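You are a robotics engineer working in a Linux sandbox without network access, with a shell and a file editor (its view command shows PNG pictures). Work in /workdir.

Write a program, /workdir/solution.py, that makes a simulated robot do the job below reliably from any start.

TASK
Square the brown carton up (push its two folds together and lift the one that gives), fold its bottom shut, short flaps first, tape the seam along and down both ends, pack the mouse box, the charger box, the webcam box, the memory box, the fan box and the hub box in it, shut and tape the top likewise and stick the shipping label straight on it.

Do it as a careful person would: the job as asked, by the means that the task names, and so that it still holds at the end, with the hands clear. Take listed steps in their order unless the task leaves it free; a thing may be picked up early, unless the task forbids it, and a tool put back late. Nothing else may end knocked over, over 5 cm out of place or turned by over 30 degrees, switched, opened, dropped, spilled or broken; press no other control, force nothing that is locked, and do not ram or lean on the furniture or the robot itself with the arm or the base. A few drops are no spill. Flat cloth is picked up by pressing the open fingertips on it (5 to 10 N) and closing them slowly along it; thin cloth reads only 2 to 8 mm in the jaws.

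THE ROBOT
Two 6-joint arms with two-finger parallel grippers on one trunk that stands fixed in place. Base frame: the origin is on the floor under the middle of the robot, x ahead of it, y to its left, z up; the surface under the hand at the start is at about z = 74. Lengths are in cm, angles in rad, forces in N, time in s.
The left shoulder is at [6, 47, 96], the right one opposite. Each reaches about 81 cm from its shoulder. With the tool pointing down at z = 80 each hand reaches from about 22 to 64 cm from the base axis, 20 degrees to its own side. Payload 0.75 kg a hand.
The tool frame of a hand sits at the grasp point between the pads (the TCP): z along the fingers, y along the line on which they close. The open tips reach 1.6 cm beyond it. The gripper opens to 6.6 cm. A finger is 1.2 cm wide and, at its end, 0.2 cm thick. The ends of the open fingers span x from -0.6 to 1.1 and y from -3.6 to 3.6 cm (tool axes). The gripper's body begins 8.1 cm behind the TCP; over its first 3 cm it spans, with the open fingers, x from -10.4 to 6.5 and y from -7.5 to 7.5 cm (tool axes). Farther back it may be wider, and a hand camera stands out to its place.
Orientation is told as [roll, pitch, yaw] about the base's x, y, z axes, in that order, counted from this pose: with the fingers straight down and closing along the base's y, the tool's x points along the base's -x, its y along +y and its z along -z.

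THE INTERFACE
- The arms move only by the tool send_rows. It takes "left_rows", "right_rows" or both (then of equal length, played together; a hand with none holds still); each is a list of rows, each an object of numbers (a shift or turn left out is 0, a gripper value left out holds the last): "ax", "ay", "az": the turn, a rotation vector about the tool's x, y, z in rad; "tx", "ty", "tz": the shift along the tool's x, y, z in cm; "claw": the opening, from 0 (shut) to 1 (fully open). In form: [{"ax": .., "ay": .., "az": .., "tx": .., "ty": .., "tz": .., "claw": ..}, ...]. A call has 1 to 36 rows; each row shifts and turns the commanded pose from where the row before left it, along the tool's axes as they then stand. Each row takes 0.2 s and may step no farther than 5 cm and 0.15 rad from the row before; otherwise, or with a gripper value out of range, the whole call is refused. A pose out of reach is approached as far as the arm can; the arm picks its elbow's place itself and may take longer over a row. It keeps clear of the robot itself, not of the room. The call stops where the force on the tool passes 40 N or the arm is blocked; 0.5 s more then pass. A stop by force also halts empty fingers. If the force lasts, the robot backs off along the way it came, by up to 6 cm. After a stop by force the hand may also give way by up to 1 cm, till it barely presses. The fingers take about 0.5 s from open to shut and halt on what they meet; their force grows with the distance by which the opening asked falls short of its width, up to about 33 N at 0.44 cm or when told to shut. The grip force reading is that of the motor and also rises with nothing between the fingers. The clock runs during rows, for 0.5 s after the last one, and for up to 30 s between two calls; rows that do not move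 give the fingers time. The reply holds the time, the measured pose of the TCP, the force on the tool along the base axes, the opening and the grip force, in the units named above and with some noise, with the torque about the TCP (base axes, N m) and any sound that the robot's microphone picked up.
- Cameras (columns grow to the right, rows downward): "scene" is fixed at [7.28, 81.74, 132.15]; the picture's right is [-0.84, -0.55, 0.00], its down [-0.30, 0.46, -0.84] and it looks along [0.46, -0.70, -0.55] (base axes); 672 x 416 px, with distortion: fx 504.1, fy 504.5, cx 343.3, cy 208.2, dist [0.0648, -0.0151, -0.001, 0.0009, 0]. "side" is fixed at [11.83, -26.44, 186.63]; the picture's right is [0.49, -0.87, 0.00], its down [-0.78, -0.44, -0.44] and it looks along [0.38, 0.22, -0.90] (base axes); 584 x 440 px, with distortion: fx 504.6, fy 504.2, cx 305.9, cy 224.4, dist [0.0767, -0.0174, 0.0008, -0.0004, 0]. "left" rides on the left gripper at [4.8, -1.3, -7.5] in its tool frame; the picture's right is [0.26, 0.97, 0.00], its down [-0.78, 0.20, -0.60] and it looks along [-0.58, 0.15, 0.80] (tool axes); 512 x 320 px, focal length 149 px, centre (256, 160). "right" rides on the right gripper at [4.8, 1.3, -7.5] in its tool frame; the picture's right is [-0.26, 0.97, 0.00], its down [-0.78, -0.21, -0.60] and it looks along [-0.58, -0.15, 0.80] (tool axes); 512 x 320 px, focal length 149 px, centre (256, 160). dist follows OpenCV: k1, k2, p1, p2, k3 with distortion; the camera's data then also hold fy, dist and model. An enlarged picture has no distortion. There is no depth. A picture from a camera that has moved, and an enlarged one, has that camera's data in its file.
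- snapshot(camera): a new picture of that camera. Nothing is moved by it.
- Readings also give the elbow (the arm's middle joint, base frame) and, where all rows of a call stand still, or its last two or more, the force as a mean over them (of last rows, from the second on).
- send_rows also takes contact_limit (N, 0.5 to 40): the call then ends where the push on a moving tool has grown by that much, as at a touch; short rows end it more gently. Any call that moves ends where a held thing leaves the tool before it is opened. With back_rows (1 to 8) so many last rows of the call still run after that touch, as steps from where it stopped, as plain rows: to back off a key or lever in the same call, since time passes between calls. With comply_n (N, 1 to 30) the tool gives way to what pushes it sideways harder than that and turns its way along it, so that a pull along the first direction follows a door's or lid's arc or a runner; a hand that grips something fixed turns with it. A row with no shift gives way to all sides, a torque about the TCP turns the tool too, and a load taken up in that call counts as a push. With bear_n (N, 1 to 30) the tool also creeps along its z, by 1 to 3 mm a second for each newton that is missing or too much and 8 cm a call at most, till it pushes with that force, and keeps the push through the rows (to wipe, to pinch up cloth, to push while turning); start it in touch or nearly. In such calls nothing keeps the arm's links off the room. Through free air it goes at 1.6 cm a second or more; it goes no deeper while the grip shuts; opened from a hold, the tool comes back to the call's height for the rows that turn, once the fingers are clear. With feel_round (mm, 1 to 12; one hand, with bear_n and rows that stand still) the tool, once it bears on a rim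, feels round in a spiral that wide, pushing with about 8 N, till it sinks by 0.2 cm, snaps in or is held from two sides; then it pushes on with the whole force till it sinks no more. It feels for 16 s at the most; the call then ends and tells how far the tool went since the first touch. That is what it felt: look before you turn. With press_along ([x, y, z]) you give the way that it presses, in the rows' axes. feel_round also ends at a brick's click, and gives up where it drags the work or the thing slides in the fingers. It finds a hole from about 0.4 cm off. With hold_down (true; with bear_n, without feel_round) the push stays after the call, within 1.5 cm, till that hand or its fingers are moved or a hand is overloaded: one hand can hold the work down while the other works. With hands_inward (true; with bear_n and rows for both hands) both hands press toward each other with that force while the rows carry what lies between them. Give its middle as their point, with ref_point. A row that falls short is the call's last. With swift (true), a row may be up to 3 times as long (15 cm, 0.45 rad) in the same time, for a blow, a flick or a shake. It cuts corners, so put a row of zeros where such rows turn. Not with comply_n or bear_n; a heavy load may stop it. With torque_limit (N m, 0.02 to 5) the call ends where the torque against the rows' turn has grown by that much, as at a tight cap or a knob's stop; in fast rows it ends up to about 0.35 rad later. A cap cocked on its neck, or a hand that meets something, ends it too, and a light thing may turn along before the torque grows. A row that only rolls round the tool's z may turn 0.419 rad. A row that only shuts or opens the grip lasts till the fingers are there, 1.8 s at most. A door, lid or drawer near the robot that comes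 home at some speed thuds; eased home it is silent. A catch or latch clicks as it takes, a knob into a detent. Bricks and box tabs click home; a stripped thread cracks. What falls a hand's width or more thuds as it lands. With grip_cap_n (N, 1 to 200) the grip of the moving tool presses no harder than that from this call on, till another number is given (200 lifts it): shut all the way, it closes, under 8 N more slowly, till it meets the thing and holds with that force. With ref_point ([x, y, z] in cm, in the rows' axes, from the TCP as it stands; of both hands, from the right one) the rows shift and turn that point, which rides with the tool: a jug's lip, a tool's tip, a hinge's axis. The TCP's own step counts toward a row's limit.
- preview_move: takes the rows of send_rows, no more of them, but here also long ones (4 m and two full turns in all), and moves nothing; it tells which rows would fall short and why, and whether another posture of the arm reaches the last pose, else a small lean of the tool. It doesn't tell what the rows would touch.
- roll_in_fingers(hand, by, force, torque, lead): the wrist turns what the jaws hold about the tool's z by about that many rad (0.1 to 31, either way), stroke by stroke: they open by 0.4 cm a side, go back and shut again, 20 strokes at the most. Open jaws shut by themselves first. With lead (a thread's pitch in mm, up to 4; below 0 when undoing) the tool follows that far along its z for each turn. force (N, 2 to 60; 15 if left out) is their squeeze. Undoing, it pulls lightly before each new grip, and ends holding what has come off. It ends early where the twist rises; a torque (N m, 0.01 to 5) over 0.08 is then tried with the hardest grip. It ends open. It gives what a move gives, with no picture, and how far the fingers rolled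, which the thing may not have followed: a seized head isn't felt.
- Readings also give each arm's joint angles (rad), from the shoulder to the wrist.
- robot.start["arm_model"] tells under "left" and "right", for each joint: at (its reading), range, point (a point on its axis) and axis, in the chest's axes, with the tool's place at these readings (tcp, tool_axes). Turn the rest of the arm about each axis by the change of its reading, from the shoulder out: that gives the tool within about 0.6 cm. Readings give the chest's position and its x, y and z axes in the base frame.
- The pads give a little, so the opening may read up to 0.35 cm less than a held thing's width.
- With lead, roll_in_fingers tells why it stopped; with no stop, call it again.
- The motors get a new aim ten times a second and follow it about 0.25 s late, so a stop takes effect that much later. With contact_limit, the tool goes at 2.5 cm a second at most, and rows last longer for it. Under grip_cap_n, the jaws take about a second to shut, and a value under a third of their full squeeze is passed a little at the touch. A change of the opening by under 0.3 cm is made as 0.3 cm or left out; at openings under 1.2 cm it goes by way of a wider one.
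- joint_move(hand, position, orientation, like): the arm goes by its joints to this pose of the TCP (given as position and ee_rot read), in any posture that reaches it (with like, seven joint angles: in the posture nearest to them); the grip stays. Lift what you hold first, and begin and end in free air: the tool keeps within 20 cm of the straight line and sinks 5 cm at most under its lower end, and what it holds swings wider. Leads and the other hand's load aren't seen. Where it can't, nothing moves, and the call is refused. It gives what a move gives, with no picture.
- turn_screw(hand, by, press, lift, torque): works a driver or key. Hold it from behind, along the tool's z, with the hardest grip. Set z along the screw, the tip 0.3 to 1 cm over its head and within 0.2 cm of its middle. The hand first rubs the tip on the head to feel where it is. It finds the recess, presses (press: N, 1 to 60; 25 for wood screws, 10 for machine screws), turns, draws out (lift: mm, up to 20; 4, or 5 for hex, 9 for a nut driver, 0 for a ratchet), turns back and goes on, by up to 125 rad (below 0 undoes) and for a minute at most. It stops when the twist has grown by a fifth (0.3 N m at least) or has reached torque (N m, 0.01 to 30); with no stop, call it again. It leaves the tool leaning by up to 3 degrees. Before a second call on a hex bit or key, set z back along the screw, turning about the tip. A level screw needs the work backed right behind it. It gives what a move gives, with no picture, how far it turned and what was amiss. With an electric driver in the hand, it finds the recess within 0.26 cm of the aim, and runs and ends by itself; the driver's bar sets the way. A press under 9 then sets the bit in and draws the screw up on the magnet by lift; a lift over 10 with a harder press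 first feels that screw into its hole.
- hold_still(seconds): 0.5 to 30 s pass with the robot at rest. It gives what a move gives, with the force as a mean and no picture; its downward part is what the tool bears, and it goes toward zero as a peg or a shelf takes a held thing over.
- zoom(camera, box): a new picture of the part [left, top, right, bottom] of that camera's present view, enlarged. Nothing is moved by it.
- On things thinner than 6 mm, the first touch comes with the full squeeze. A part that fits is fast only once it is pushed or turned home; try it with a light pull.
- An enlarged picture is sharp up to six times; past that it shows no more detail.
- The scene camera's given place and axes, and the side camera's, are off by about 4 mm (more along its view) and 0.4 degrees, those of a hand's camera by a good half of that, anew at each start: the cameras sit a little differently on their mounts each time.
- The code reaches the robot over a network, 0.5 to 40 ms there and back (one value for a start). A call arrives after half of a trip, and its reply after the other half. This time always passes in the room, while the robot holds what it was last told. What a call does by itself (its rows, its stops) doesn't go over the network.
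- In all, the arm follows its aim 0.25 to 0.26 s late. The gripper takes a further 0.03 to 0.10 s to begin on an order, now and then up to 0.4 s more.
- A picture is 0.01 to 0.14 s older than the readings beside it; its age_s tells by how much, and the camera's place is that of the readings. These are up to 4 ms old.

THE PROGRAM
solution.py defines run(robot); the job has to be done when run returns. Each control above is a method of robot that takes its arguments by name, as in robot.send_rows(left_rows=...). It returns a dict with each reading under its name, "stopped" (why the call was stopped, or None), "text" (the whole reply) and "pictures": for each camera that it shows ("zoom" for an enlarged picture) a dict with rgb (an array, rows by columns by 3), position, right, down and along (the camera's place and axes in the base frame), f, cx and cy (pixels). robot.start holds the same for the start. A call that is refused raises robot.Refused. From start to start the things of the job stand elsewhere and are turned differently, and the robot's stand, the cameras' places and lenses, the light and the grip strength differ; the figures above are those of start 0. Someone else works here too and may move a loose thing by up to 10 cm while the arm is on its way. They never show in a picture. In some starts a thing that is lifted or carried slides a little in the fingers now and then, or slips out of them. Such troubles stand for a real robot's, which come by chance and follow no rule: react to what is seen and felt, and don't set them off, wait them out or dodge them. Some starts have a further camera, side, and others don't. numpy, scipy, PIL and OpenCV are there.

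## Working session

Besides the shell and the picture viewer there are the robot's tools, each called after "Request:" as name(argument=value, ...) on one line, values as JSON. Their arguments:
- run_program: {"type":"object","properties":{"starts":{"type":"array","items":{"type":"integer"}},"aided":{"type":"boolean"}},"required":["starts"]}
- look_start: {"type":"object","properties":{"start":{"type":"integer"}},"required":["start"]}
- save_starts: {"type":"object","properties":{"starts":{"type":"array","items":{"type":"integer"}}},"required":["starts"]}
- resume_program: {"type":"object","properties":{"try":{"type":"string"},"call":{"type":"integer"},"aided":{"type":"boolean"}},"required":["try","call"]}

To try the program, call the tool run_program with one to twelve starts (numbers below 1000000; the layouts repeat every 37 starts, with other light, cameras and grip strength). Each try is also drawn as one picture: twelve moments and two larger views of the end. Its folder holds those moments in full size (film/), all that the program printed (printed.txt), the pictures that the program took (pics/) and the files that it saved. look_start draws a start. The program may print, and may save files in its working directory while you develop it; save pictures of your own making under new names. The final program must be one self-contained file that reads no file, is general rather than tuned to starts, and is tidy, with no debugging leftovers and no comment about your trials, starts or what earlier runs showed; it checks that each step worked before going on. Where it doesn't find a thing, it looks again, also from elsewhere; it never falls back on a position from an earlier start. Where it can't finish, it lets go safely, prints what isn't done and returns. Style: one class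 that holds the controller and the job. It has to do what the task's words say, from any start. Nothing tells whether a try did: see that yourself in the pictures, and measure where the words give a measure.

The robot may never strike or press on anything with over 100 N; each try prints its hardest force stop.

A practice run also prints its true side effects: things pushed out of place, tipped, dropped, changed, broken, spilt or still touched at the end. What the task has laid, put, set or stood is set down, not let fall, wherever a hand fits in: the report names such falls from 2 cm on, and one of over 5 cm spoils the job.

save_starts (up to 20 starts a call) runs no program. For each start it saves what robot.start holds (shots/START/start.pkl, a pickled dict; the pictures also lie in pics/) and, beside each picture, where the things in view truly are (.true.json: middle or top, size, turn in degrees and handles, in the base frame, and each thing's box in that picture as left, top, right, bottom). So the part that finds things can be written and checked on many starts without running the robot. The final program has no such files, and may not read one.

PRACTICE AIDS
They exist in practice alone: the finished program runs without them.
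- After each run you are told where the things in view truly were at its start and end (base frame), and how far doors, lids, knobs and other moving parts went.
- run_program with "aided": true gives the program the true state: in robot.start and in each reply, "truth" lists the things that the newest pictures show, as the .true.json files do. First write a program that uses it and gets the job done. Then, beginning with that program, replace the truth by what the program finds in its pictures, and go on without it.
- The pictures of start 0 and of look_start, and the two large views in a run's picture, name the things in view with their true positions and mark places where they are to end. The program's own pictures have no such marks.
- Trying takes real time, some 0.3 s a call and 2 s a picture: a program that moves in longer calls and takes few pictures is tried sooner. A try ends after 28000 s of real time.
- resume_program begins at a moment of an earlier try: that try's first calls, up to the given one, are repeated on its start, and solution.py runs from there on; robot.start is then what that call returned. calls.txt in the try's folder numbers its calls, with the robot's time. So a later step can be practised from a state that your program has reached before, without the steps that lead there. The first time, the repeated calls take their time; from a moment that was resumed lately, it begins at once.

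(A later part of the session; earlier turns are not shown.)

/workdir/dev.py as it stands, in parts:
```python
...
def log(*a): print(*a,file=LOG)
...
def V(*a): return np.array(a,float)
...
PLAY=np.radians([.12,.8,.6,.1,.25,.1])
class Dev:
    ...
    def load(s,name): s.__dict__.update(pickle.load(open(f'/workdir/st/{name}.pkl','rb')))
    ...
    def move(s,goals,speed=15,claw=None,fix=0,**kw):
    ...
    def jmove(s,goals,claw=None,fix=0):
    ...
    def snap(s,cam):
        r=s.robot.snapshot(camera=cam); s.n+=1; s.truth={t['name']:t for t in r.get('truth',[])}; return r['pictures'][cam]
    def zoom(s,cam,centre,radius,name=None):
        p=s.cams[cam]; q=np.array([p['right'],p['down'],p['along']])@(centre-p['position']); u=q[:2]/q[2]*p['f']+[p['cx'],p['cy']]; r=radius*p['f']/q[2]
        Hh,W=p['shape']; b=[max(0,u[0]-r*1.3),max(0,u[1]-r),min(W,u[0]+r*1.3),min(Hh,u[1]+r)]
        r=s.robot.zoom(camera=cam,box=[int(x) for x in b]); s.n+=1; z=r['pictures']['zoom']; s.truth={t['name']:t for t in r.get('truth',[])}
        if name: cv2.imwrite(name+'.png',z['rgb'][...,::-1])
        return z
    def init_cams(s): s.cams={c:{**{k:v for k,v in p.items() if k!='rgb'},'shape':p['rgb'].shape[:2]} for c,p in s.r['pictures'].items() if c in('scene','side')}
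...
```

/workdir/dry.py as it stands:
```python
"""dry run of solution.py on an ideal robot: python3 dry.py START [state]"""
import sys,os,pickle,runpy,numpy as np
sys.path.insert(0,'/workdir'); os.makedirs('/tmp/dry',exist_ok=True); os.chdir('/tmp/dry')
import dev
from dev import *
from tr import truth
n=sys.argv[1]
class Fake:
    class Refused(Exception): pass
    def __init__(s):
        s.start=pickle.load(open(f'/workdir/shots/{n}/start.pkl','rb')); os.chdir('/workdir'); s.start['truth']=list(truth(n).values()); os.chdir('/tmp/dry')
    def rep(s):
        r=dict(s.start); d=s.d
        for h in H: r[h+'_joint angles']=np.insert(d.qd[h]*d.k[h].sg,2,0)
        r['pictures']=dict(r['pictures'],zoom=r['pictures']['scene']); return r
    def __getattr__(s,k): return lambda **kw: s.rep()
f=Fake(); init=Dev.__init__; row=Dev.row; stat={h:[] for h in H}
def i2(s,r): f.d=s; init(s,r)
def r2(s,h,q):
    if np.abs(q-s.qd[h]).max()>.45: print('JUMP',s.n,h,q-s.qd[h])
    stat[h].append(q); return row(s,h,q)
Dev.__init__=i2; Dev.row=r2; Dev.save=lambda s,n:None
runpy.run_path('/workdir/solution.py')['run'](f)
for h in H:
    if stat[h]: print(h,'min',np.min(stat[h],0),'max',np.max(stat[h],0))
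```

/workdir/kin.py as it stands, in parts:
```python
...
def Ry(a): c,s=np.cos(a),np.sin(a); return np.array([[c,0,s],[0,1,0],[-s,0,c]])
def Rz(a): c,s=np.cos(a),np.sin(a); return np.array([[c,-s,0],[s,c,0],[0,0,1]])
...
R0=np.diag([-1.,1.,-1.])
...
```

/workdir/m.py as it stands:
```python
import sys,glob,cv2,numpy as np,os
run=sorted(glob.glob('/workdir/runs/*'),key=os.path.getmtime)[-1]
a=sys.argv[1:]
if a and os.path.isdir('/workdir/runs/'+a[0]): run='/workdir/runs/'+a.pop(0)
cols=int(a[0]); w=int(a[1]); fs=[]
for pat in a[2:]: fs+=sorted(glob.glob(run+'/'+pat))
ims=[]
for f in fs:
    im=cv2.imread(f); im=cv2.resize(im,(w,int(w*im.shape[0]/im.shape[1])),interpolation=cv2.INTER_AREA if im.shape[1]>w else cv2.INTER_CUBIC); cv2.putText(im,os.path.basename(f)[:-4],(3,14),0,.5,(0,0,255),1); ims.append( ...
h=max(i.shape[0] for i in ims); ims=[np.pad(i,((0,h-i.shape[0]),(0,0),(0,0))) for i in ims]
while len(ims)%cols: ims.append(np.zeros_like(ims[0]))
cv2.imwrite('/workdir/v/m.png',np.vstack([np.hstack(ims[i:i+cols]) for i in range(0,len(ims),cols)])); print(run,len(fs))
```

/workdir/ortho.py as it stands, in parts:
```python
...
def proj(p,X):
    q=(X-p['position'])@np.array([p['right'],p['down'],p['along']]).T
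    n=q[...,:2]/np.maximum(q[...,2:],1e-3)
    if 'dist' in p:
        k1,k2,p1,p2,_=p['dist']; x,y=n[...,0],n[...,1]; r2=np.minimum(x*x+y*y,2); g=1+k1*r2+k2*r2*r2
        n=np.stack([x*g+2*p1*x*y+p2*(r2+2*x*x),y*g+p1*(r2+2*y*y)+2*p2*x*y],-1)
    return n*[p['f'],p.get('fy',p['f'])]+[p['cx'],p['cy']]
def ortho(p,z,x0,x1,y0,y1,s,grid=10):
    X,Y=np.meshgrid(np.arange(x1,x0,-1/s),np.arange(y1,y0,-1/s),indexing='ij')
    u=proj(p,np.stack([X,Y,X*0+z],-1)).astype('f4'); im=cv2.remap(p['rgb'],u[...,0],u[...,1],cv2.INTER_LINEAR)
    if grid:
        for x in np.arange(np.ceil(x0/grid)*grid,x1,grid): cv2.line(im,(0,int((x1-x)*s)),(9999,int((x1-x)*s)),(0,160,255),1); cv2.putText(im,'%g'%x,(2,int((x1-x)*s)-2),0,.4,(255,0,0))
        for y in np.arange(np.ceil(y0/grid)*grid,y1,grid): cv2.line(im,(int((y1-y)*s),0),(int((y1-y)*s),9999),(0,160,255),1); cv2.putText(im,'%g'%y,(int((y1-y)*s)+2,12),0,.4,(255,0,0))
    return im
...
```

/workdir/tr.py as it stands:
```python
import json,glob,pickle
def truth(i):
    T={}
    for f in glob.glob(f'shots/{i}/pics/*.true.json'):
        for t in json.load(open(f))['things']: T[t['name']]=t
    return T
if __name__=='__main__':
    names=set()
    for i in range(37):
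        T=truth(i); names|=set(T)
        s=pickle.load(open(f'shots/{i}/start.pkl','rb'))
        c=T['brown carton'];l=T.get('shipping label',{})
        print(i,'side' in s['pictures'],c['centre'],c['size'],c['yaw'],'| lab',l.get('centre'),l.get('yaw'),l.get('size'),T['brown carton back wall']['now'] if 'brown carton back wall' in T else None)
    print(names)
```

```bash
cd /workdir; ./lg | sed 's/ l e.*| / /'
```

```text
wait n 89 r e[0.2 0.  0.2] F[-5 -4  3] [45.2, 0.8, 74.2] -96.0 0 kbf=0 kw=59 fbf=-0 ftf=0 rbf=-0 rtf=-0 rw=121
rel n 90 r e[-0.3  0.2  0. ] F[2 0 2] [45.2, 0.8, 74.2] -96.0 0 kbf=0 fbf=-0 lbf=0 lw=65 rbf=-0 rtf=-0 rw=65
wait n 92 r e[0.1 0.1 0.2] F[-2 -3  2] [45.2, 0.8, 74.2] -96.0 0 kbf=0 kw=59 fbf=-0 ftf=0 rbf=-0 rtf=-0 rw=121
rel n 93 r e[-0.2  0.2  0.1] F[2 0 1] [45.2, 0.8, 74.2] -96.0 0 kbf=0 fbf=-0 lbf=0 lw=71 rbf=-0 rtf=-0 rw=71
wait n 95 r e[0.1 0.2 0. ] F[ 0 -1  2] [45.2, 0.8, 74.2] -96.0 0 kbf=0 kw=58 fbf=-0 ftf=0 rbf=-0 rtf=-0 rw=122
rel n 96 r e[-0.3  0.2  0.1] F[1 1 2] [45.2, 0.8, 74.2] -96.0 0 kbf=0 fbf=-0 lbf=0 lw=72 rbf=-0 rtf=-0 rw=72
wait n 98 r e[-0.   0.2  0. ] F[-1 -2  1] [45.2, 0.8, 74.2] -96.0 0 kbf=0 kw=91 fbf=-0 lbf=0 rbf=-0 rtf=-0 rw=89
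rel n 99 r e[-0.2  0.1  0. ] F[1 0 2] [45.2, 0.8, 74.2] -96.0 0 kbf=0 fbf=-0 lbf=0 lw=72 rbf=-0 rtf=-0 rw=72
wait n 101 r e[ 0.2 -0.1  0.5] F[-6 -8  6] [45.3, 0.9, 74.2] -95.0 0 kbf=-1 kw=45 fbf=-0 ftf=0 rbf=-0 rtf=-0 rw=135
rel n 102 r e[-0.2  0.1 -0.1] F[2 0 1] [45.3, 0.9, 74.2] -95.0 0 kbf=-1 fbf=-0 lbf=1 lw=86 rbf=-0 rtf=-0 rw=86
wait n 103 r e[-0.4 -0.2 -0.6] F[0 0 2] [45.3, 0.9, 74.2] -95.0 0 kbf=-1 fbf=-0 lbf=1 lw=86 rbf=-0 rtf=-0 rw=86
SAVED f call 103
```

```bash
cd /workdir
cat > solution.py <<'E'
import sys; sys.path.insert(0,'/workdir')
from dev import *
def run(robot):
    d=Dev(robot); d.init_cams()
    d.jmove({Rt:(V(30,-60,105),R0)})
    d.snap('side'); g=d.truth['red tape gun']; log(g); c=V(*g['centre'])
    o=[d.zoom('side',c,17),d.zoom('side',c+V(13,-3,0),7),d.zoom('scene',c,13),d.zoom('scene',c+V(13,-3,0),6,'s')]
    for i,(dp,yaw,t) in enumerate([(V(13,-3,9),0,0),(V(17,-6,6),2.,.3),(V(15,2,6),-1,0)]):
        d.move({Rt:(c+dp,Rz(yaw)@Ry(t)@R0)})
        p=d.snap('right'); from ortho import proj
        u=proj(p,c+V(13,-3,0)); r=robot.zoom(camera='right',box=[int(max(0,u[0]-80)),int(max(0,u[1]-50)),int(u[0]+80),int(u[1]+50)]); cv2.imwrite(f'h{i}.png',r['pictures']['zoom']['rgb'][...,::-1])
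    pickle.dump((g,o),open('gun.pkl','wb'))
E
```

```text
(no output)
```

Request:
run_program(starts=[11], aided=true)

```text
start 11: the program crashed; ended at 5 s after 2 calls; force stops 0; side effects: none; picture: runs/018_start11/film.png
truly, at the start (base frame, cm): brown carton middle [43.0, 13.0, 74.2], turned -90.0 degrees; mouse box middle [31.7, 37.5, 75.9], turned -166.0 degrees; brown carton inside top [38.5, 13.0, 82.3], turned -90.0 degrees; charger box middle [34.0, 50.0, 75.7], turned -77.0 degrees; webcam box middle [46.8, 29.4, 76.3], turned -106.0 degrees; memory box middle [62.6, 34.1, 75.0], turned -77.0 degrees; fan box middle [65.3, 11.9, 75.2], turned 164.0 degrees; hub box middle [56.7, 46.6, 75.2], turned -32.0 degrees; shipping label middle [53.5, -37.5, 81.5], turned -90.0 degrees; brown carton back bottom flap middle [33.9, -3.0, 75.1], turned to 0.0 degrees (shut 90.0, open 0.0); brown carton back wall middle [43.0, -3.0, 75.1], turned to 178.0 degrees (shut 90.0, open 0.0); brown carton back top flap middle [52.1, -3.0, 75.1], turned to 0.0 degrees (shut 90.0, open 0.0); brown carton front bottom flap middle [33.9, 13.0, 74.2], turned to 0.0 degrees (shut 90.0, open 0.0); brown carton left bottom flap middle [34.3, 16.0, 74.8], turned to 0.0 degrees (shut 90.0, open 0.0); brown carton left wall middle [43.0, 16.0, 74.8], turned to 2.0 degrees (shut 90.0, open 0.0); red tape gun middle [44.9, -22.5, 76.9], turned 0.0 degrees
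truly, at the end (base frame, cm): brown carton middle [43.0, 13.0, 74.2], turned -90.0 degrees; mouse box middle [31.7, 37.5, 75.9], turned -166.0 degrees; brown carton inside top [38.5, 13.0, 82.3], turned -90.0 degrees; charger box middle [34.0, 50.0, 75.7], turned -77.0 degrees; webcam box middle [46.8, 29.4, 76.3], turned -106.0 degrees; memory box middle [62.6, 34.1, 75.0], turned -77.0 degrees; fan box middle [65.3, 11.9, 75.2], turned 164.0 degrees; hub box middle [56.7, 46.6, 75.2], turned -32.0 degrees; shipping label middle [53.5, -37.5, 81.5], turned -90.0 degrees; brown carton left bottom flap middle [34.3, 16.0, 74.8], turned to 0.0 degrees (shut 90.0, open 0.0); brown carton left wall middle [43.0, 16.0, 74.8], turned to 2.0 degrees (shut 90.0, open 0.0); brown carton front bottom flap middle [33.9, 13.0, 74.2], turned to 0.0 degrees (shut 90.0, open 0.0); brown carton left top flap middle [51.7, 16.0, 74.8], turned to 0.0 degrees (shut 90.0, open 0.0); brown carton front top flap middle [52.1, 13.0, 74.2], turned to 0.0 degrees (shut 90.0, open 0.0); label feeder middle [56.1, -37.5, 77.7], turned -90.0 degrees; brown carton back bottom flap middle [33.9, -3.0, 75.1], turned to 0.0 degrees (shut 90.0, open 0.0)
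truly, parts that move: brown carton back bottom flap turns from 90 (shut) to 0 (open) degrees: 0 at the start, 0 to 0 on the way, 0 at the end; brown carton back wall turns from 90 (shut) to 0 (open) degrees: 178 at the start, 178 to 178 on the way, 178 at the end; brown carton back top flap turns from 90 (shut) to 0 (open) degrees: 0 at the start, 0 to 0 on the way, 0 at the end; brown carton front bottom flap turns from 90 (shut) to 0 (open) degrees: 0 at the start, 0 to 0 on the way, 0 at the end; brown carton left bottom flap turns from 90 (shut) to 0 (open) degrees: 0 at the start, 0 to 0 on the way, 0 at the end; brown carton left wall turns from 90 (shut) to 0 (open) degrees: 2 at the start, 2 to 2 on the way, 2 at the end; brown carton left top flap turns from 90 (shut) to 0 (open) degrees: 0 at the start, 0 to 0 on the way, 0 at the end; brown carton front top flap turns from 90 (shut) to 0 (open) degrees: 0 at the start, 0 to 0 on the way, 0 at the end
Traceback (most recent call last):
  File "solution.py", line 6, in run
    d.snap('side'); g=d.truth['red tape gun']; log(g); c=V(*g['centre'])
                      ~~~~~~~^^^^^^^^^^^^^^^^
KeyError: 'red tape gun'
```

```bash
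cd /workdir; ./lg; cat > gg.py <<'E'
import pickle,glob,os
from ortho import *
run=sorted(glob.glob('/workdir/runs/*'),key=os.path.getmtime)[-1]
g,o=pickle.load(open(run+'/gun.pkl','rb'))
c=np.array(g['centre']); ims=[]
for p,z in((o[0],79.6),(o[0],74.2)):
    p=dict(p); p['position']=p['position']-[c[0],c[1],0]; ims.append(ortho(p,z,-17,17,-9,9,19,2))
p=dict(o[1]); p['position']=p['position']-[c[0],c[1],0]; ims.append(ortho(p,79.6,8,17,-8,1,19*34/9,1)[:646])
cv2.imwrite('v/m2.png',np.hstack([i[:646] for i in ims])[...,::-1])
E
python3 gg.py; python3 m.py 2 520 'h?.png' s.png
```

```text
Traceback (most recent call last):
  File "/workdir/gg.py", line 4, in <module>
    g,o=pickle.load(open(run+'/gun.pkl','rb'))
                    ~~~~^^^^^^^^^^^^^^^^^^^^^
FileNotFoundError: [Errno 2] No such file or directory: '/workdir/runs/018_start11/gun.pkl'
Traceback (most recent call last):
  File "/workdir/m.py", line 10, in <module>
    h=max(i.shape[0] for i in ims); ims=[np.pad(i,((0,h-i.shape[0]),(0,0),(0,0))) for i in ims]
ValueError: max() iterable argument is empty
```

View /workdir/v/m2.png

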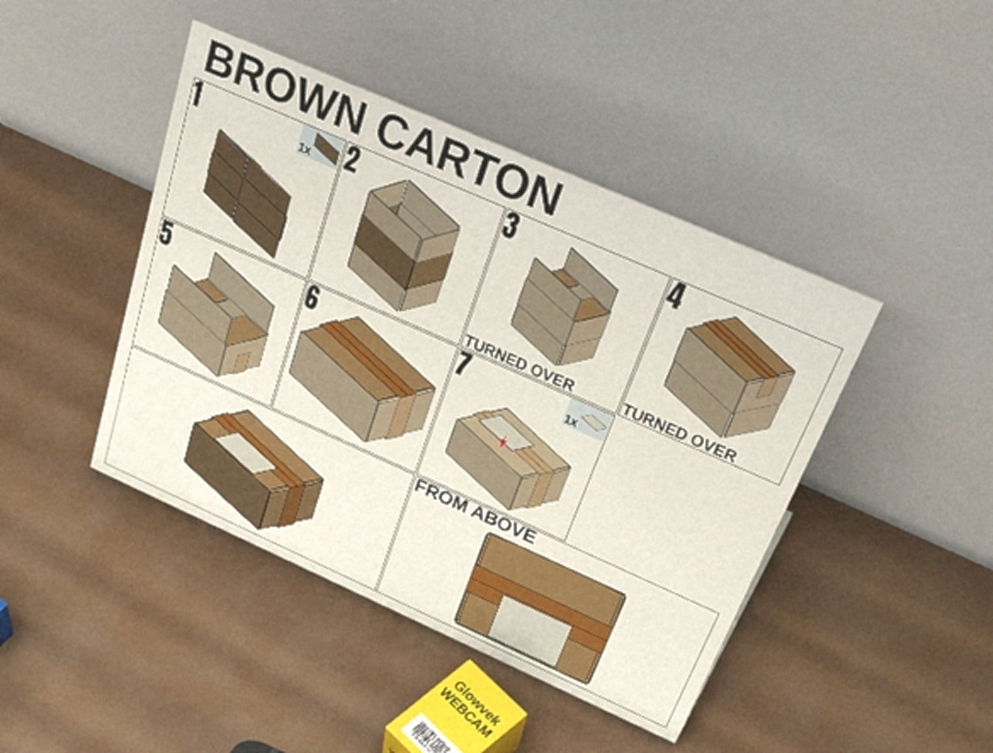

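View /workdir/v/m.png

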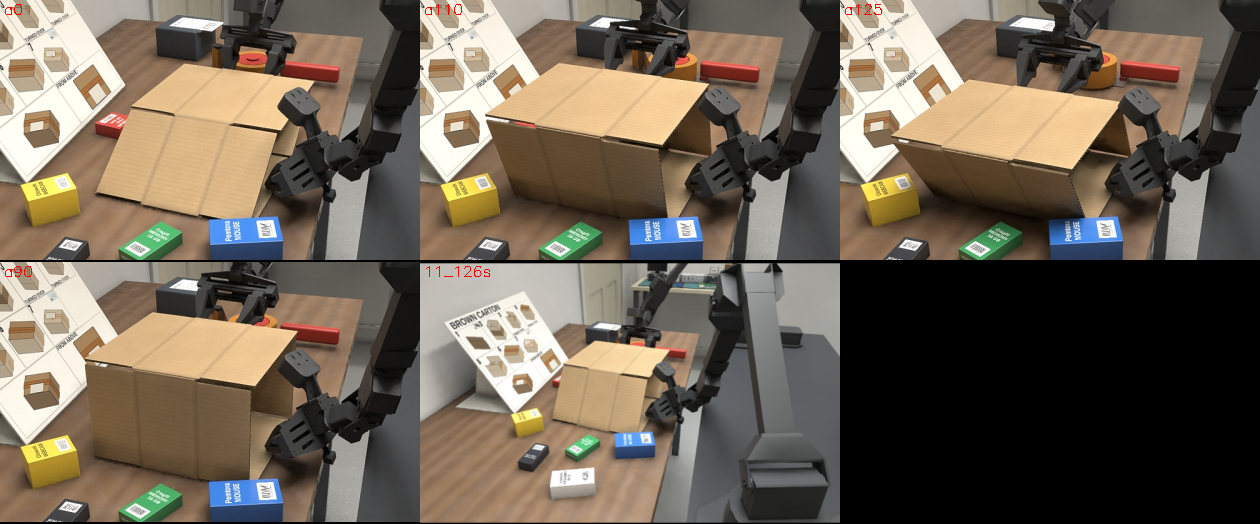

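```bash
cd /workdir; ls; cat dev.py; cat kin.py; cat solution.py; cat gg.py
```

```text
__pycache__
an1.py
an1b.py
an2.py
camerr.py
dev.py
dry.py
gg.py
kin.py
lg
lib0.py
m.py
mont.py
ortho.py
pics
runs
shots
solution.py
st
start0
tr.py
tr2.py
v
import numpy as np, cv2, time, pickle
from kin import *
np.set_printoptions(precision=2,suppress=True,linewidth=170)
LOG=open('log.txt','w',buffering=1)
def log(*a): print(*a,file=LOG)
H=('left','right'); L,Rt=H
UP=np.array([0,0,1.])
def V(*a): return np.array(a,float)
def meas(r,h): return np.array(r[h+'_position'],float), Rot.from_euler('xyz',r[h+'_ee_rot']).as_matrix()@R0
def tool(z,y):
    z=unit(z); y=unit(np.array(y,float)-np.dot(y,z)*z); return np.column_stack([np.cross(y,z),y,z])
def toolx(z,x):
    z=unit(z); x=unit(np.array(x,float)-np.dot(x,z)*z); return np.column_stack([x,np.cross(z,x),z])
PLAY=np.radians([.12,.8,.6,.1,.25,.1])
class Dev:
    def __init__(s,robot):
        s.robot=robot; s.r=robot.start; s.k={h:Kin(h) for h in H}; s.n=0
        s.qd={};s.lead={};s.bias={};s.cmd={}
        for h in H: s.sync(h,True)
        s.claw={h:s.r[h+'_width']/6.6 for h in H}
    def qm(s,h): return s.k[h].read(s.r[h+'_joint angles'])
    def at(s,h): return s.k[h].fk(s.qm(h))
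    def aim(s,h): return s.k[h].fk(s.qd[h])
    def sync(s,h,first=False):
        s.qd[h]=s.qm(h); s.bias[h]=np.zeros(6)
        if first: s.lead[h]=np.zeros(6)
        s.cmd[h]=s.k[h].fk(s.qd[h]+s.lead[h])
    def save(s,name): pickle.dump({k:v for k,v in s.__dict__.items() if k not in('robot','r')},open(f'/workdir/st/{name}.pkl','wb')); log('SAVED',name,'call',s.n)
    def load(s,name): s.__dict__.update(pickle.load(open(f'/workdir/st/{name}.pkl','rb')))
    def row(s,h,q):
        s.lead[h]=np.clip(s.lead[h]+3*(q-s.qd[h]),-PLAY,PLAY); s.qd[h]=q
        p,R=s.cmd[h]; p1,R1=s.k[h].fk(q+s.lead[h]+s.bias[h])
        t=R.T@(p1-p); a=rv(R.T@R1)
        f=min(1,4.95/max(np.linalg.norm(t),1e-9),.148/max(np.linalg.norm(a),1e-9)); t=t*f; a=a*f
        s.cmd[h]=(p+R@t,R@ex(a))
        return dict(zip(('tx','ty','tz','ax','ay','az'),map(float,np.r_[t,a])))
    def play(s,Q,claw=None,**kw):
        n=len(next(iter(Q.values())))
        for i in range(0,n,36):
            rows={h:[s.row(h,q) for q in Q[h][i:i+36]] for h in Q}
            for h,c in (claw or {}).items(): rows[h][0]['claw']=c; s.claw[h]=c
            claw=None
            s.r=s.robot.send_rows(**{h+'_rows':w for h,w in rows.items()},**kw); s.n+=1
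            if s.r['stopped']:
                log('STOP',s.n,s.r['stopped'])
                for h in Q: s.sync(h)
                return False
        return True
    def move(s,goals,speed=15,claw=None,fix=0,**kw):
        goals={h:(g if isinstance(g,list) else [g]) for h,g in goals.items()}
        Q={h:[] for h in goals}; last={h:s.aim(h) for h in goals}; ref={h:s.qd[h] for h in goals}
        for i in range(len(next(iter(goals.values())))):
            D={h:(goals[h][i][0]-last[h][0],rv(goals[h][i][1]@last[h][1].T)) for h in goals}
            n=max(1,int(np.ceil(max(max(np.linalg.norm(d)/(.2*speed),np.linalg.norm(a)/min(.12,.012*speed)) for d,a in D.values()))))
            for h,(d,a) in D.items():
                for j in range(1,n+1):
                    p,R=last[h][0]+d*j/n,ex(a*j/n)@last[h][1]
                    q=s.k[h].ik(p,R,ref[h])
                    if not s.k[h].ok(q): raise RuntimeError(f'unreachable {h} {p} {R[:,2]} {q}')
                    ref[h]=q; Q[h].append(q)
                last[h]=goals[h][i]
        ok=s.play(Q,claw,**kw)
        if ok and fix: s.fix(list(goals),fix)
        return ok
    def jmove(s,goals,claw=None,fix=0):
        G={}
        for h,g in goals.items():
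            G[h]=g if isinstance(g,np.ndarray) else s.k[h].ik(*g)
            if not s.k[h].ok(G[h]): raise RuntimeError(f'unreachable {h} {g} {G[h]}')
        n=2
        while True:
            Q={h:[s.qd[h]+(G[h]-s.qd[h])*i/n for i in range(n+1)] for h in G}
            P=[[s.k[h].fk(q) for q in Q[h]] for h in G]
            if all(np.linalg.norm(a[0]-b[0])<4.2 and np.linalg.norm(rv(a[1].T@b[1]))<.125 for p in P for a,b in zip(p,p[1:])): break
            n+=2
        ok=s.play({h:Q[h][1:] for h in Q},claw)
        if ok and fix: s.fix(list(goals),fix)
    def fix(s,hands,tol=.2):
        for it in range(4):
            todo=[h for h in hands if np.linalg.norm(s.at(h)[0]-s.aim(h)[0])>tol or np.linalg.norm(rv(s.at(h)[1].T@s.aim(h)[1]))>.015]
            if not todo: break
            for h in todo:
                e=s.qd[h]-s.qm(h); s.bias[h]+=e*.9
                s.lead[h]=np.clip(s.lead[h]+2.5*np.sign(e)*np.maximum(np.abs(e)-.001,0),-PLAY,PLAY)
            s.play({h:[s.qd[h]]*2 for h in todo})
    def grip(s,claw,rows=3,**kw): return s.play({h:[s.qd[h]]*rows for h in claw},claw,**kw)
    def show(s,tag=''):
        log(tag,'n',s.n,'t',s.r.get('t'),' | '.join(f"{h[0]} {s.at(h)[0]} e{s.at(h)[0]-s.aim(h)[0]} F{V(*s.r[h+'_force']).round()} w{s.r[h+'_width']}" for h in H))
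    def snap(s,cam):
        r=s.robot.snapshot(camera=cam); s.n+=1; s.truth={t['name']:t for t in r.get('truth',[])}; return r['pictures'][cam]
    def zoom(s,cam,centre,radius,name=None):
        p=s.cams[cam]; q=np.array([p['right'],p['down'],p['along']])@(centre-p['position']); u=q[:2]/q[2]*p['f']+[p['cx'],p['cy']]; r=radius*p['f']/q[2]
        Hh,W=p['shape']; b=[max(0,u[0]-r*1.3),max(0,u[1]-r),min(W,u[0]+r*1.3),min(Hh,u[1]+r)]
        r=s.robot.zoom(camera=cam,box=[int(x) for x in b]); s.n+=1; z=r['pictures']['zoom']; s.truth={t['name']:t for t in r.get('truth',[])}
        if name: cv2.imwrite(name+'.png',z['rgb'][...,::-1])
        return z
    def init_cams(s): s.cams={c:{**{k:v for k,v in p.items() if k!='rgb'},'shape':p['rgb'].shape[:2]} for c,p in s.r['pictures'].items() if c in('scene','side')}
    def angles(s,tag=''):
        T={t['name']:t for t in s.r.get('truth',[])}
        c=T.get('brown carton',{})
        log(tag,c.get('centre'),c.get('yaw'),c.get('tilt'),{''.join(w[0] if w!='back' else 'k' for w in n.split()[2:]):t['now'] for n,t in T.items() if 'now' in t})
    def brief(s,tag=''):
        T={t['name']:t for t in s.r.get('truth',[])}
        c=T.get('brown carton',{})
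        log(tag,'n',s.n,' | '.join(f"{h[0]} e{(s.at(h)[0]-s.aim(h)[0]).round(1)} F{V(*s.r[h+'_force']).round().astype(int)}" for h in H),c.get('centre'),c.get('yaw'),c.get('tilt'),' '.join(''.join(w[0] if w!='back' else 'k' for w in n.split()[2:])+'=%.0f'%t['now'] for n,t in sorted(T.items()) if 'now' in t))
import numpy as np
from scipy.spatial.transform import Rotation as Rot
def rv(R): return Rot.from_matrix(R).as_rotvec()
def ex(v): return Rot.from_rotvec(np.array(v,float)).as_matrix()
def Rx(a): c,s=np.cos(a),np.sin(a); return np.array([[1,0,0],[0,c,-s],[0,s,c]])
def Ry(a): c,s=np.cos(a),np.sin(a); return np.array([[c,0,s],[0,1,0],[-s,0,c]])
def Rz(a): c,s=np.cos(a),np.sin(a); return np.array([[c,-s,0],[s,c,0],[0,0,1]])
def unit(v): v=np.array(v,float); return v/np.linalg.norm(v)
R0=np.diag([-1.,1.,-1.])
def wrap(a): return (a+np.pi)%(2*np.pi)-np.pi
class Kin:
    """q = yaw, shoulder, elbow, forearm roll, wrist pitch, wrist roll; mirror-free signs (as the right arm)."""
    def __init__(s,side,model=None):
        s.sg=np.array([-1,1,1,-1,1,-1.]) if side=='left' else np.ones(6)
        s.S=np.array([6,47. if side=='left' else -47.,96]); s.a=np.hypot(30,5.955); s.off=np.arctan2(5.955,30); s.b=30.; s.c=19.97
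        s.lo=np.array([-3.054,-1.815,.035,-3.054,-1.8326,-3.054]); s.hi=np.array([3.054,1.2217,3.1067,3.054,2.199,3.054])
    def read(s,q7): return np.delete(np.array(q7,float),2)*s.sg
    def frames(s,q):
        A=Rz(q[0]); E=s.S+A@Ry(q[1]+s.off)@[0,0,s.a]
        F=A@Ry(q[1]+q[2]-np.pi/2); W=E+F[:,0]*s.b
        G=F@Rx(q[3]); T=G@Ry(q[4])@Rx(q[5])
        P=W+T[:,0]*s.c
        R=T@np.array([[0,0,1],[0,1,0],[-1,0,0.]])
        ax=np.array([[0,0,1.],A[:,1],A[:,1],F[:,0],G[:,1],T[:,0]]); pt=np.array([s.S,s.S,E,W,W,W])
        return P,R,ax,pt
    def fk(s,q): return s.frames(q)[:2]
    def jac(s,q):
        P,R,ax,pt=s.frames(q); return np.vstack([np.cross(ax,P-pt).T,ax.T])
    def ik(s,p,R,ref=None):
        w=p-R[:,2]*s.c-s.S; r=np.hypot(w[0],w[1]); d=np.linalg.norm(w)
        if d>s.a+s.b-.15 or d<5: return None
        q=np.zeros(6); q[0]=np.arctan2(w[1],w[0])
        t=np.arctan2(r,w[2]); al=np.arccos((s.a**2+d*d-s.b**2)/(2*s.a*d)); be=np.arccos((s.b**2+d*d-s.a**2)/(2*s.b*d))
        q[1]=t-al-s.off; q[2]=t+be-q[1]
        T=(Rz(q[0])@Ry(q[1]+q[2]-np.pi/2)).T@R@np.array([[0,0,1],[0,1,0],[-1,0,0.]]).T
        b=np.arccos(np.clip(T[0,0],-1,1)); a=np.arctan2(T[1,0],-T[2,0]); c=np.arctan2(T[0,1],T[0,2])
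        o=[np.r_[q[:3],a,b,c],np.r_[q[:3],wrap(a+np.pi),-b,wrap(c+np.pi)]]
        if ref is None: return o[0]
        for k in o: k[[3,5]]=ref[[3,5]]+wrap(k[[3,5]]-ref[[3,5]])
        return min(o,key=lambda k:np.abs(k-ref).sum())
    def ok(s,q,m=.03): return q is not None and (q>s.lo+m).all() and (q<s.hi-m).all()
if __name__=='__main__':
    import pickle
    np.set_printoptions(precision=3,suppress=True,linewidth=170)
    for i in [0,1,5,19,1000]:
        st=pickle.load(open(f'shots/{i}/start.pkl','rb'))
        for h in('left','right'):
            k=Kin(h); m=st['arm_model'][h]; q=k.read(m['at']); p,R=k.fk(q)
            print(i,h,p-[0,0,96]-m['tcp'],np.degrees(rv(R@np.array(m['tool_axes']))),k.ik(p,R)-q,m['point'][1],(k.frames(q)[2]*k.sg[:,None]*np.delete(m['axis'],2,0)).sum(1))
import sys; sys.path.insert(0,'/workdir')
from dev import *
def run(robot):
    d=Dev(robot); d.init_cams()
    d.jmove({Rt:(V(30,-60,105),R0)})
    d.snap('side'); g=d.truth['red tape gun']; log(g); c=V(*g['centre'])
    o=[d.zoom('side',c,17),d.zoom('side',c+V(13,-3,0),7),d.zoom('scene',c,13),d.zoom('scene',c+V(13,-3,0),6,'s')]
    for i,(dp,yaw,t) in enumerate([(V(13,-3,9),0,0),(V(17,-6,6),2.,.3),(V(15,2,6),-1,0)]):
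        d.move({Rt:(c+dp,Rz(yaw)@Ry(t)@R0)})
        p=d.snap('right'); from ortho import proj
        u=proj(p,c+V(13,-3,0)); r=robot.zoom(camera='right',box=[int(max(0,u[0]-80)),int(max(0,u[1]-50)),int(u[0]+80),int(u[1]+50)]); cv2.imwrite(f'h{i}.png',r['pictures']['zoom']['rgb'][...,::-1])
    pickle.dump((g,o),open('gun.pkl','wb'))
import pickle,glob,os
from ortho import *
run=sorted(glob.glob('/workdir/runs/*'),key=os.path.getmtime)[-1]
g,o=pickle.load(open(run+'/gun.pkl','rb'))
c=np.array(g['centre']); ims=[]
for p,z in((o[0],79.6),(o[0],74.2)):
    p=dict(p); p['position']=p['position']-[c[0],c[1],0]; ims.append(ortho(p,z,-17,17,-9,9,19,2))
p=dict(o[1]); p['position']=p['position']-[c[0],c[1],0]; ims.append(ortho(p,79.6,8,17,-8,1,19*34/9,1)[:646])
cv2.imwrite('v/m2.png',np.hstack([i[:646] for i in ims])[...,::-1])
```

```bash
cd /workdir; sed -i "s/d.snap('side'); g=d.truth\['red tape gun'\]/g=[t for t in robot.start['truth'] if t['name']=='red tape gun'][0]/" solution.py; cat ortho.py m.py lg; nproc; free -g; ls runs
```

```text
import numpy as np,cv2,pickle
def proj(p,X):
    q=(X-p['position'])@np.array([p['right'],p['down'],p['along']]).T
    n=q[...,:2]/np.maximum(q[...,2:],1e-3)
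    if 'dist' in p:
        k1,k2,p1,p2,_=p['dist']; x,y=n[...,0],n[...,1]; r2=np.minimum(x*x+y*y,2); g=1+k1*r2+k2*r2*r2
        n=np.stack([x*g+2*p1*x*y+p2*(r2+2*x*x),y*g+p1*(r2+2*y*y)+2*p2*x*y],-1)
    return n*[p['f'],p.get('fy',p['f'])]+[p['cx'],p['cy']]
def ortho(p,z,x0,x1,y0,y1,s,grid=10):
    X,Y=np.meshgrid(np.arange(x1,x0,-1/s),np.arange(y1,y0,-1/s),indexing='ij')
    u=proj(p,np.stack([X,Y,X*0+z],-1)).astype('f4'); im=cv2.remap(p['rgb'],u[...,0],u[...,1],cv2.INTER_LINEAR)
    if grid:
        for x in np.arange(np.ceil(x0/grid)*grid,x1,grid): cv2.line(im,(0,int((x1-x)*s)),(9999,int((x1-x)*s)),(0,160,255),1); cv2.putText(im,'%g'%x,(2,int((x1-x)*s)-2),0,.4,(255,0,0))
        for y in np.arange(np.ceil(y0/grid)*grid,y1,grid): cv2.line(im,(int((y1-y)*s),0),(int((y1-y)*s),9999),(0,160,255),1); cv2.putText(im,'%g'%y,(int((y1-y)*s)+2,12),0,.4,(255,0,0))
    return im
if __name__=='__main__':
    o=[]
    for i,c,z in((1,'scene',83.3),(1,'side',83.3),(19,'side',74),(25,'side',74)):
        s=pickle.load(open(f'shots/{i}/start.pkl','rb')); o.append(ortho(s['pictures'][c],z,-10,100,-80,80,3.8))
    cv2.imwrite('v/m.png',np.vstack([np.hstack(o[:2]),np.hstack(o[2:])])[...,::-1])
import sys,glob,cv2,numpy as np,os
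run=sorted(glob.glob('/workdir/runs/*'),key=os.path.getmtime)[-1]
a=sys.argv[1:]
if a and os.path.isdir('/workdir/runs/'+a[0]): run='/workdir/runs/'+a.pop(0)
cols=int(a[0]); w=int(a[1]); fs=[]
for pat in a[2:]: fs+=sorted(glob.glob(run+'/'+pat))
ims=[]
for f in fs:
    im=cv2.imread(f); im=cv2.resize(im,(w,int(w*im.shape[0]/im.shape[1])),interpolation=cv2.INTER_AREA if im.shape[1]>w else cv2.INTER_CUBIC); cv2.putText(im,os.path.basename(f)[:-4],(3,14),0,.5,(0,0,255),1); ims.append(im)
h=max(i.shape[0] for i in ims); ims=[np.pad(i,((0,h-i.shape[0]),(0,0),(0,0))) for i in ims]
while len(ims)%cols: ims.append(np.zeros_like(ims[0]))
cv2.imwrite('/workdir/v/m.png',np.vstack([np.hstack(ims[i:i+cols]) for i in range(0,len(ims),cols)])); print(run,len(fs))
#!/bin/bash
cat $(ls -dt /workdir/runs/*/ | head -1)log.txt
2
               total        used        free      shared  buff/cache   available
Mem:               3           0           3           0           0           3
Swap:              0           0           0
003_start0
004_start0
006_start0
007_start0
007_start3
008_start4
009_start4
010_start4
011_start4
012_start4
013_start4
014_start4
015_start4
016_start4
017_start4
018_start11
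```

Request:
run_program(starts=[11], aided=true)

```text
start 11: the program crashed; ended at 13 s after 11 calls; force stops 0; side effects: none; picture: runs/019_start11/film.png
truly, at the start (base frame, cm): brown carton middle [43.0, 13.0, 74.2], turned -90.0 degrees; mouse box middle [31.7, 37.5, 75.9], turned -166.0 degrees; brown carton inside top [38.5, 13.0, 82.3], turned -90.0 degrees; charger box middle [34.0, 50.0, 75.7], turned -77.0 degrees; webcam box middle [46.8, 29.4, 76.3], turned -106.0 degrees; memory box middle [62.6, 34.1, 75.0], turned -77.0 degrees; fan box middle [65.3, 11.9, 75.2], turned 164.0 degrees; hub box middle [56.7, 46.6, 75.2], turned -32.0 degrees; shipping label middle [53.5, -37.5, 81.5], turned -90.0 degrees; brown carton back bottom flap middle [33.9, -3.0, 75.1], turned to 0.0 degrees (shut 90.0, open 0.0); brown carton back wall middle [43.0, -3.0, 75.1], turned to 178.0 degrees (shut 90.0, open 0.0); brown carton back top flap middle [52.1, -3.0, 75.1], turned to 0.0 degrees (shut 90.0, open 0.0); brown carton front bottom flap middle [33.9, 13.0, 74.2], turned to 0.0 degrees (shut 90.0, open 0.0); brown carton left bottom flap middle [34.3, 16.0, 74.8], turned to 0.0 degrees (shut 90.0, open 0.0); brown carton left wall middle [43.0, 16.0, 74.8], turned to 2.0 degrees (shut 90.0, open 0.0); red tape gun middle [44.9, -22.5, 76.9], turned 0.0 degrees
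truly, at the end (base frame, cm): brown carton middle [43.0, 13.0, 74.2], turned -90.0 degrees; mouse box middle [31.7, 37.5, 75.9], turned -166.0 degrees; brown carton inside top [38.5, 13.0, 82.3], turned -90.0 degrees; charger box middle [34.0, 50.0, 75.7], turned -77.0 degrees; webcam box middle [46.8, 29.4, 76.3], turned -106.0 degrees; memory box middle [62.6, 34.1, 75.0], turned -77.0 degrees; fan box middle [65.3, 11.9, 75.2], turned 164.0 degrees; hub box middle [56.7, 46.6, 75.2], turned -32.0 degrees; shipping label middle [53.5, -37.5, 81.5], turned -90.0 degrees; label feeder middle [56.1, -37.5, 77.7], turned -90.0 degrees; red tape gun middle [44.9, -22.5, 76.9], turned 0.0 degrees; brown carton right top flap middle [51.7, -6.0, 74.5], turned to -0.0 degrees (shut 90.0, open 0.0); brown carton back top flap middle [52.1, -3.0, 75.1], turned to 0.0 degrees (shut 90.0, open 0.0); brown carton back wall middle [43.0, -3.0, 75.1], turned to 178.0 degrees (shut 90.0, open 0.0); brown carton left bottom flap middle [34.3, 16.0, 74.8], turned to 0.0 degrees (shut 90.0, open 0.0); brown carton left wall middle [43.0, 16.0, 74.8], turned to 2.0 degrees (shut 90.0, open 0.0)
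truly, parts that move: brown carton back bottom flap turns from 90 (shut) to 0 (open) degrees: 0 at the start, 0 to 0 on the way, 0 at the end; brown carton back wall turns from 90 (shut) to 0 (open) degrees: 178 at the start, 178 to 178 on the way, 178 at the end; brown carton back top flap turns from 90 (shut) to 0 (open) degrees: 0 at the start, 0 to 0 on the way, 0 at the end; brown carton front bottom flap turns from 90 (shut) to 0 (open) degrees: 0 at the start, 0 to 0 on the way, 0 at the end; brown carton left bottom flap turns from 90 (shut) to 0 (open) degrees: 0 at the start, 0 to 0 on the way, 0 at the end; brown carton left wall turns from 90 (shut) to 0 (open) degrees: 2 at the start, 2 to 2 on the way, 2 at the end; brown carton left top flap turns from 90 (shut) to 0 (open) degrees: 0 at the start, 0 to 0 on the way, 0 at the end; brown carton front top flap turns from 90 (shut) to 0 (open) degrees: 0 at the start, 0 to 0 on the way, 0 at the end
Traceback (most recent call last):
  File "solution.py", line 9, in run
    d.move({Rt:(c+dp,Rz(yaw)@Ry(t)@R0)})
    ~~~~~~^^^^^^^^^^^^^^^^^^^^^^^^^^^^^^
  File "/workdir/dev.py", line 59, in move
    if not s.k[h].ok(q): raise RuntimeError(f'unreachable {h} {p} {R[:,2]} {q}')
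                         ^^^^^^^^^^^^^^^^^^^^^^^^^^^^^^^^^^^^^^^^^^^^^^^^^^^^^^^
RuntimeError: unreachable right [ 61.52 -26.96  82.9 ] [ 0.04 -0.28 -0.96] None
```

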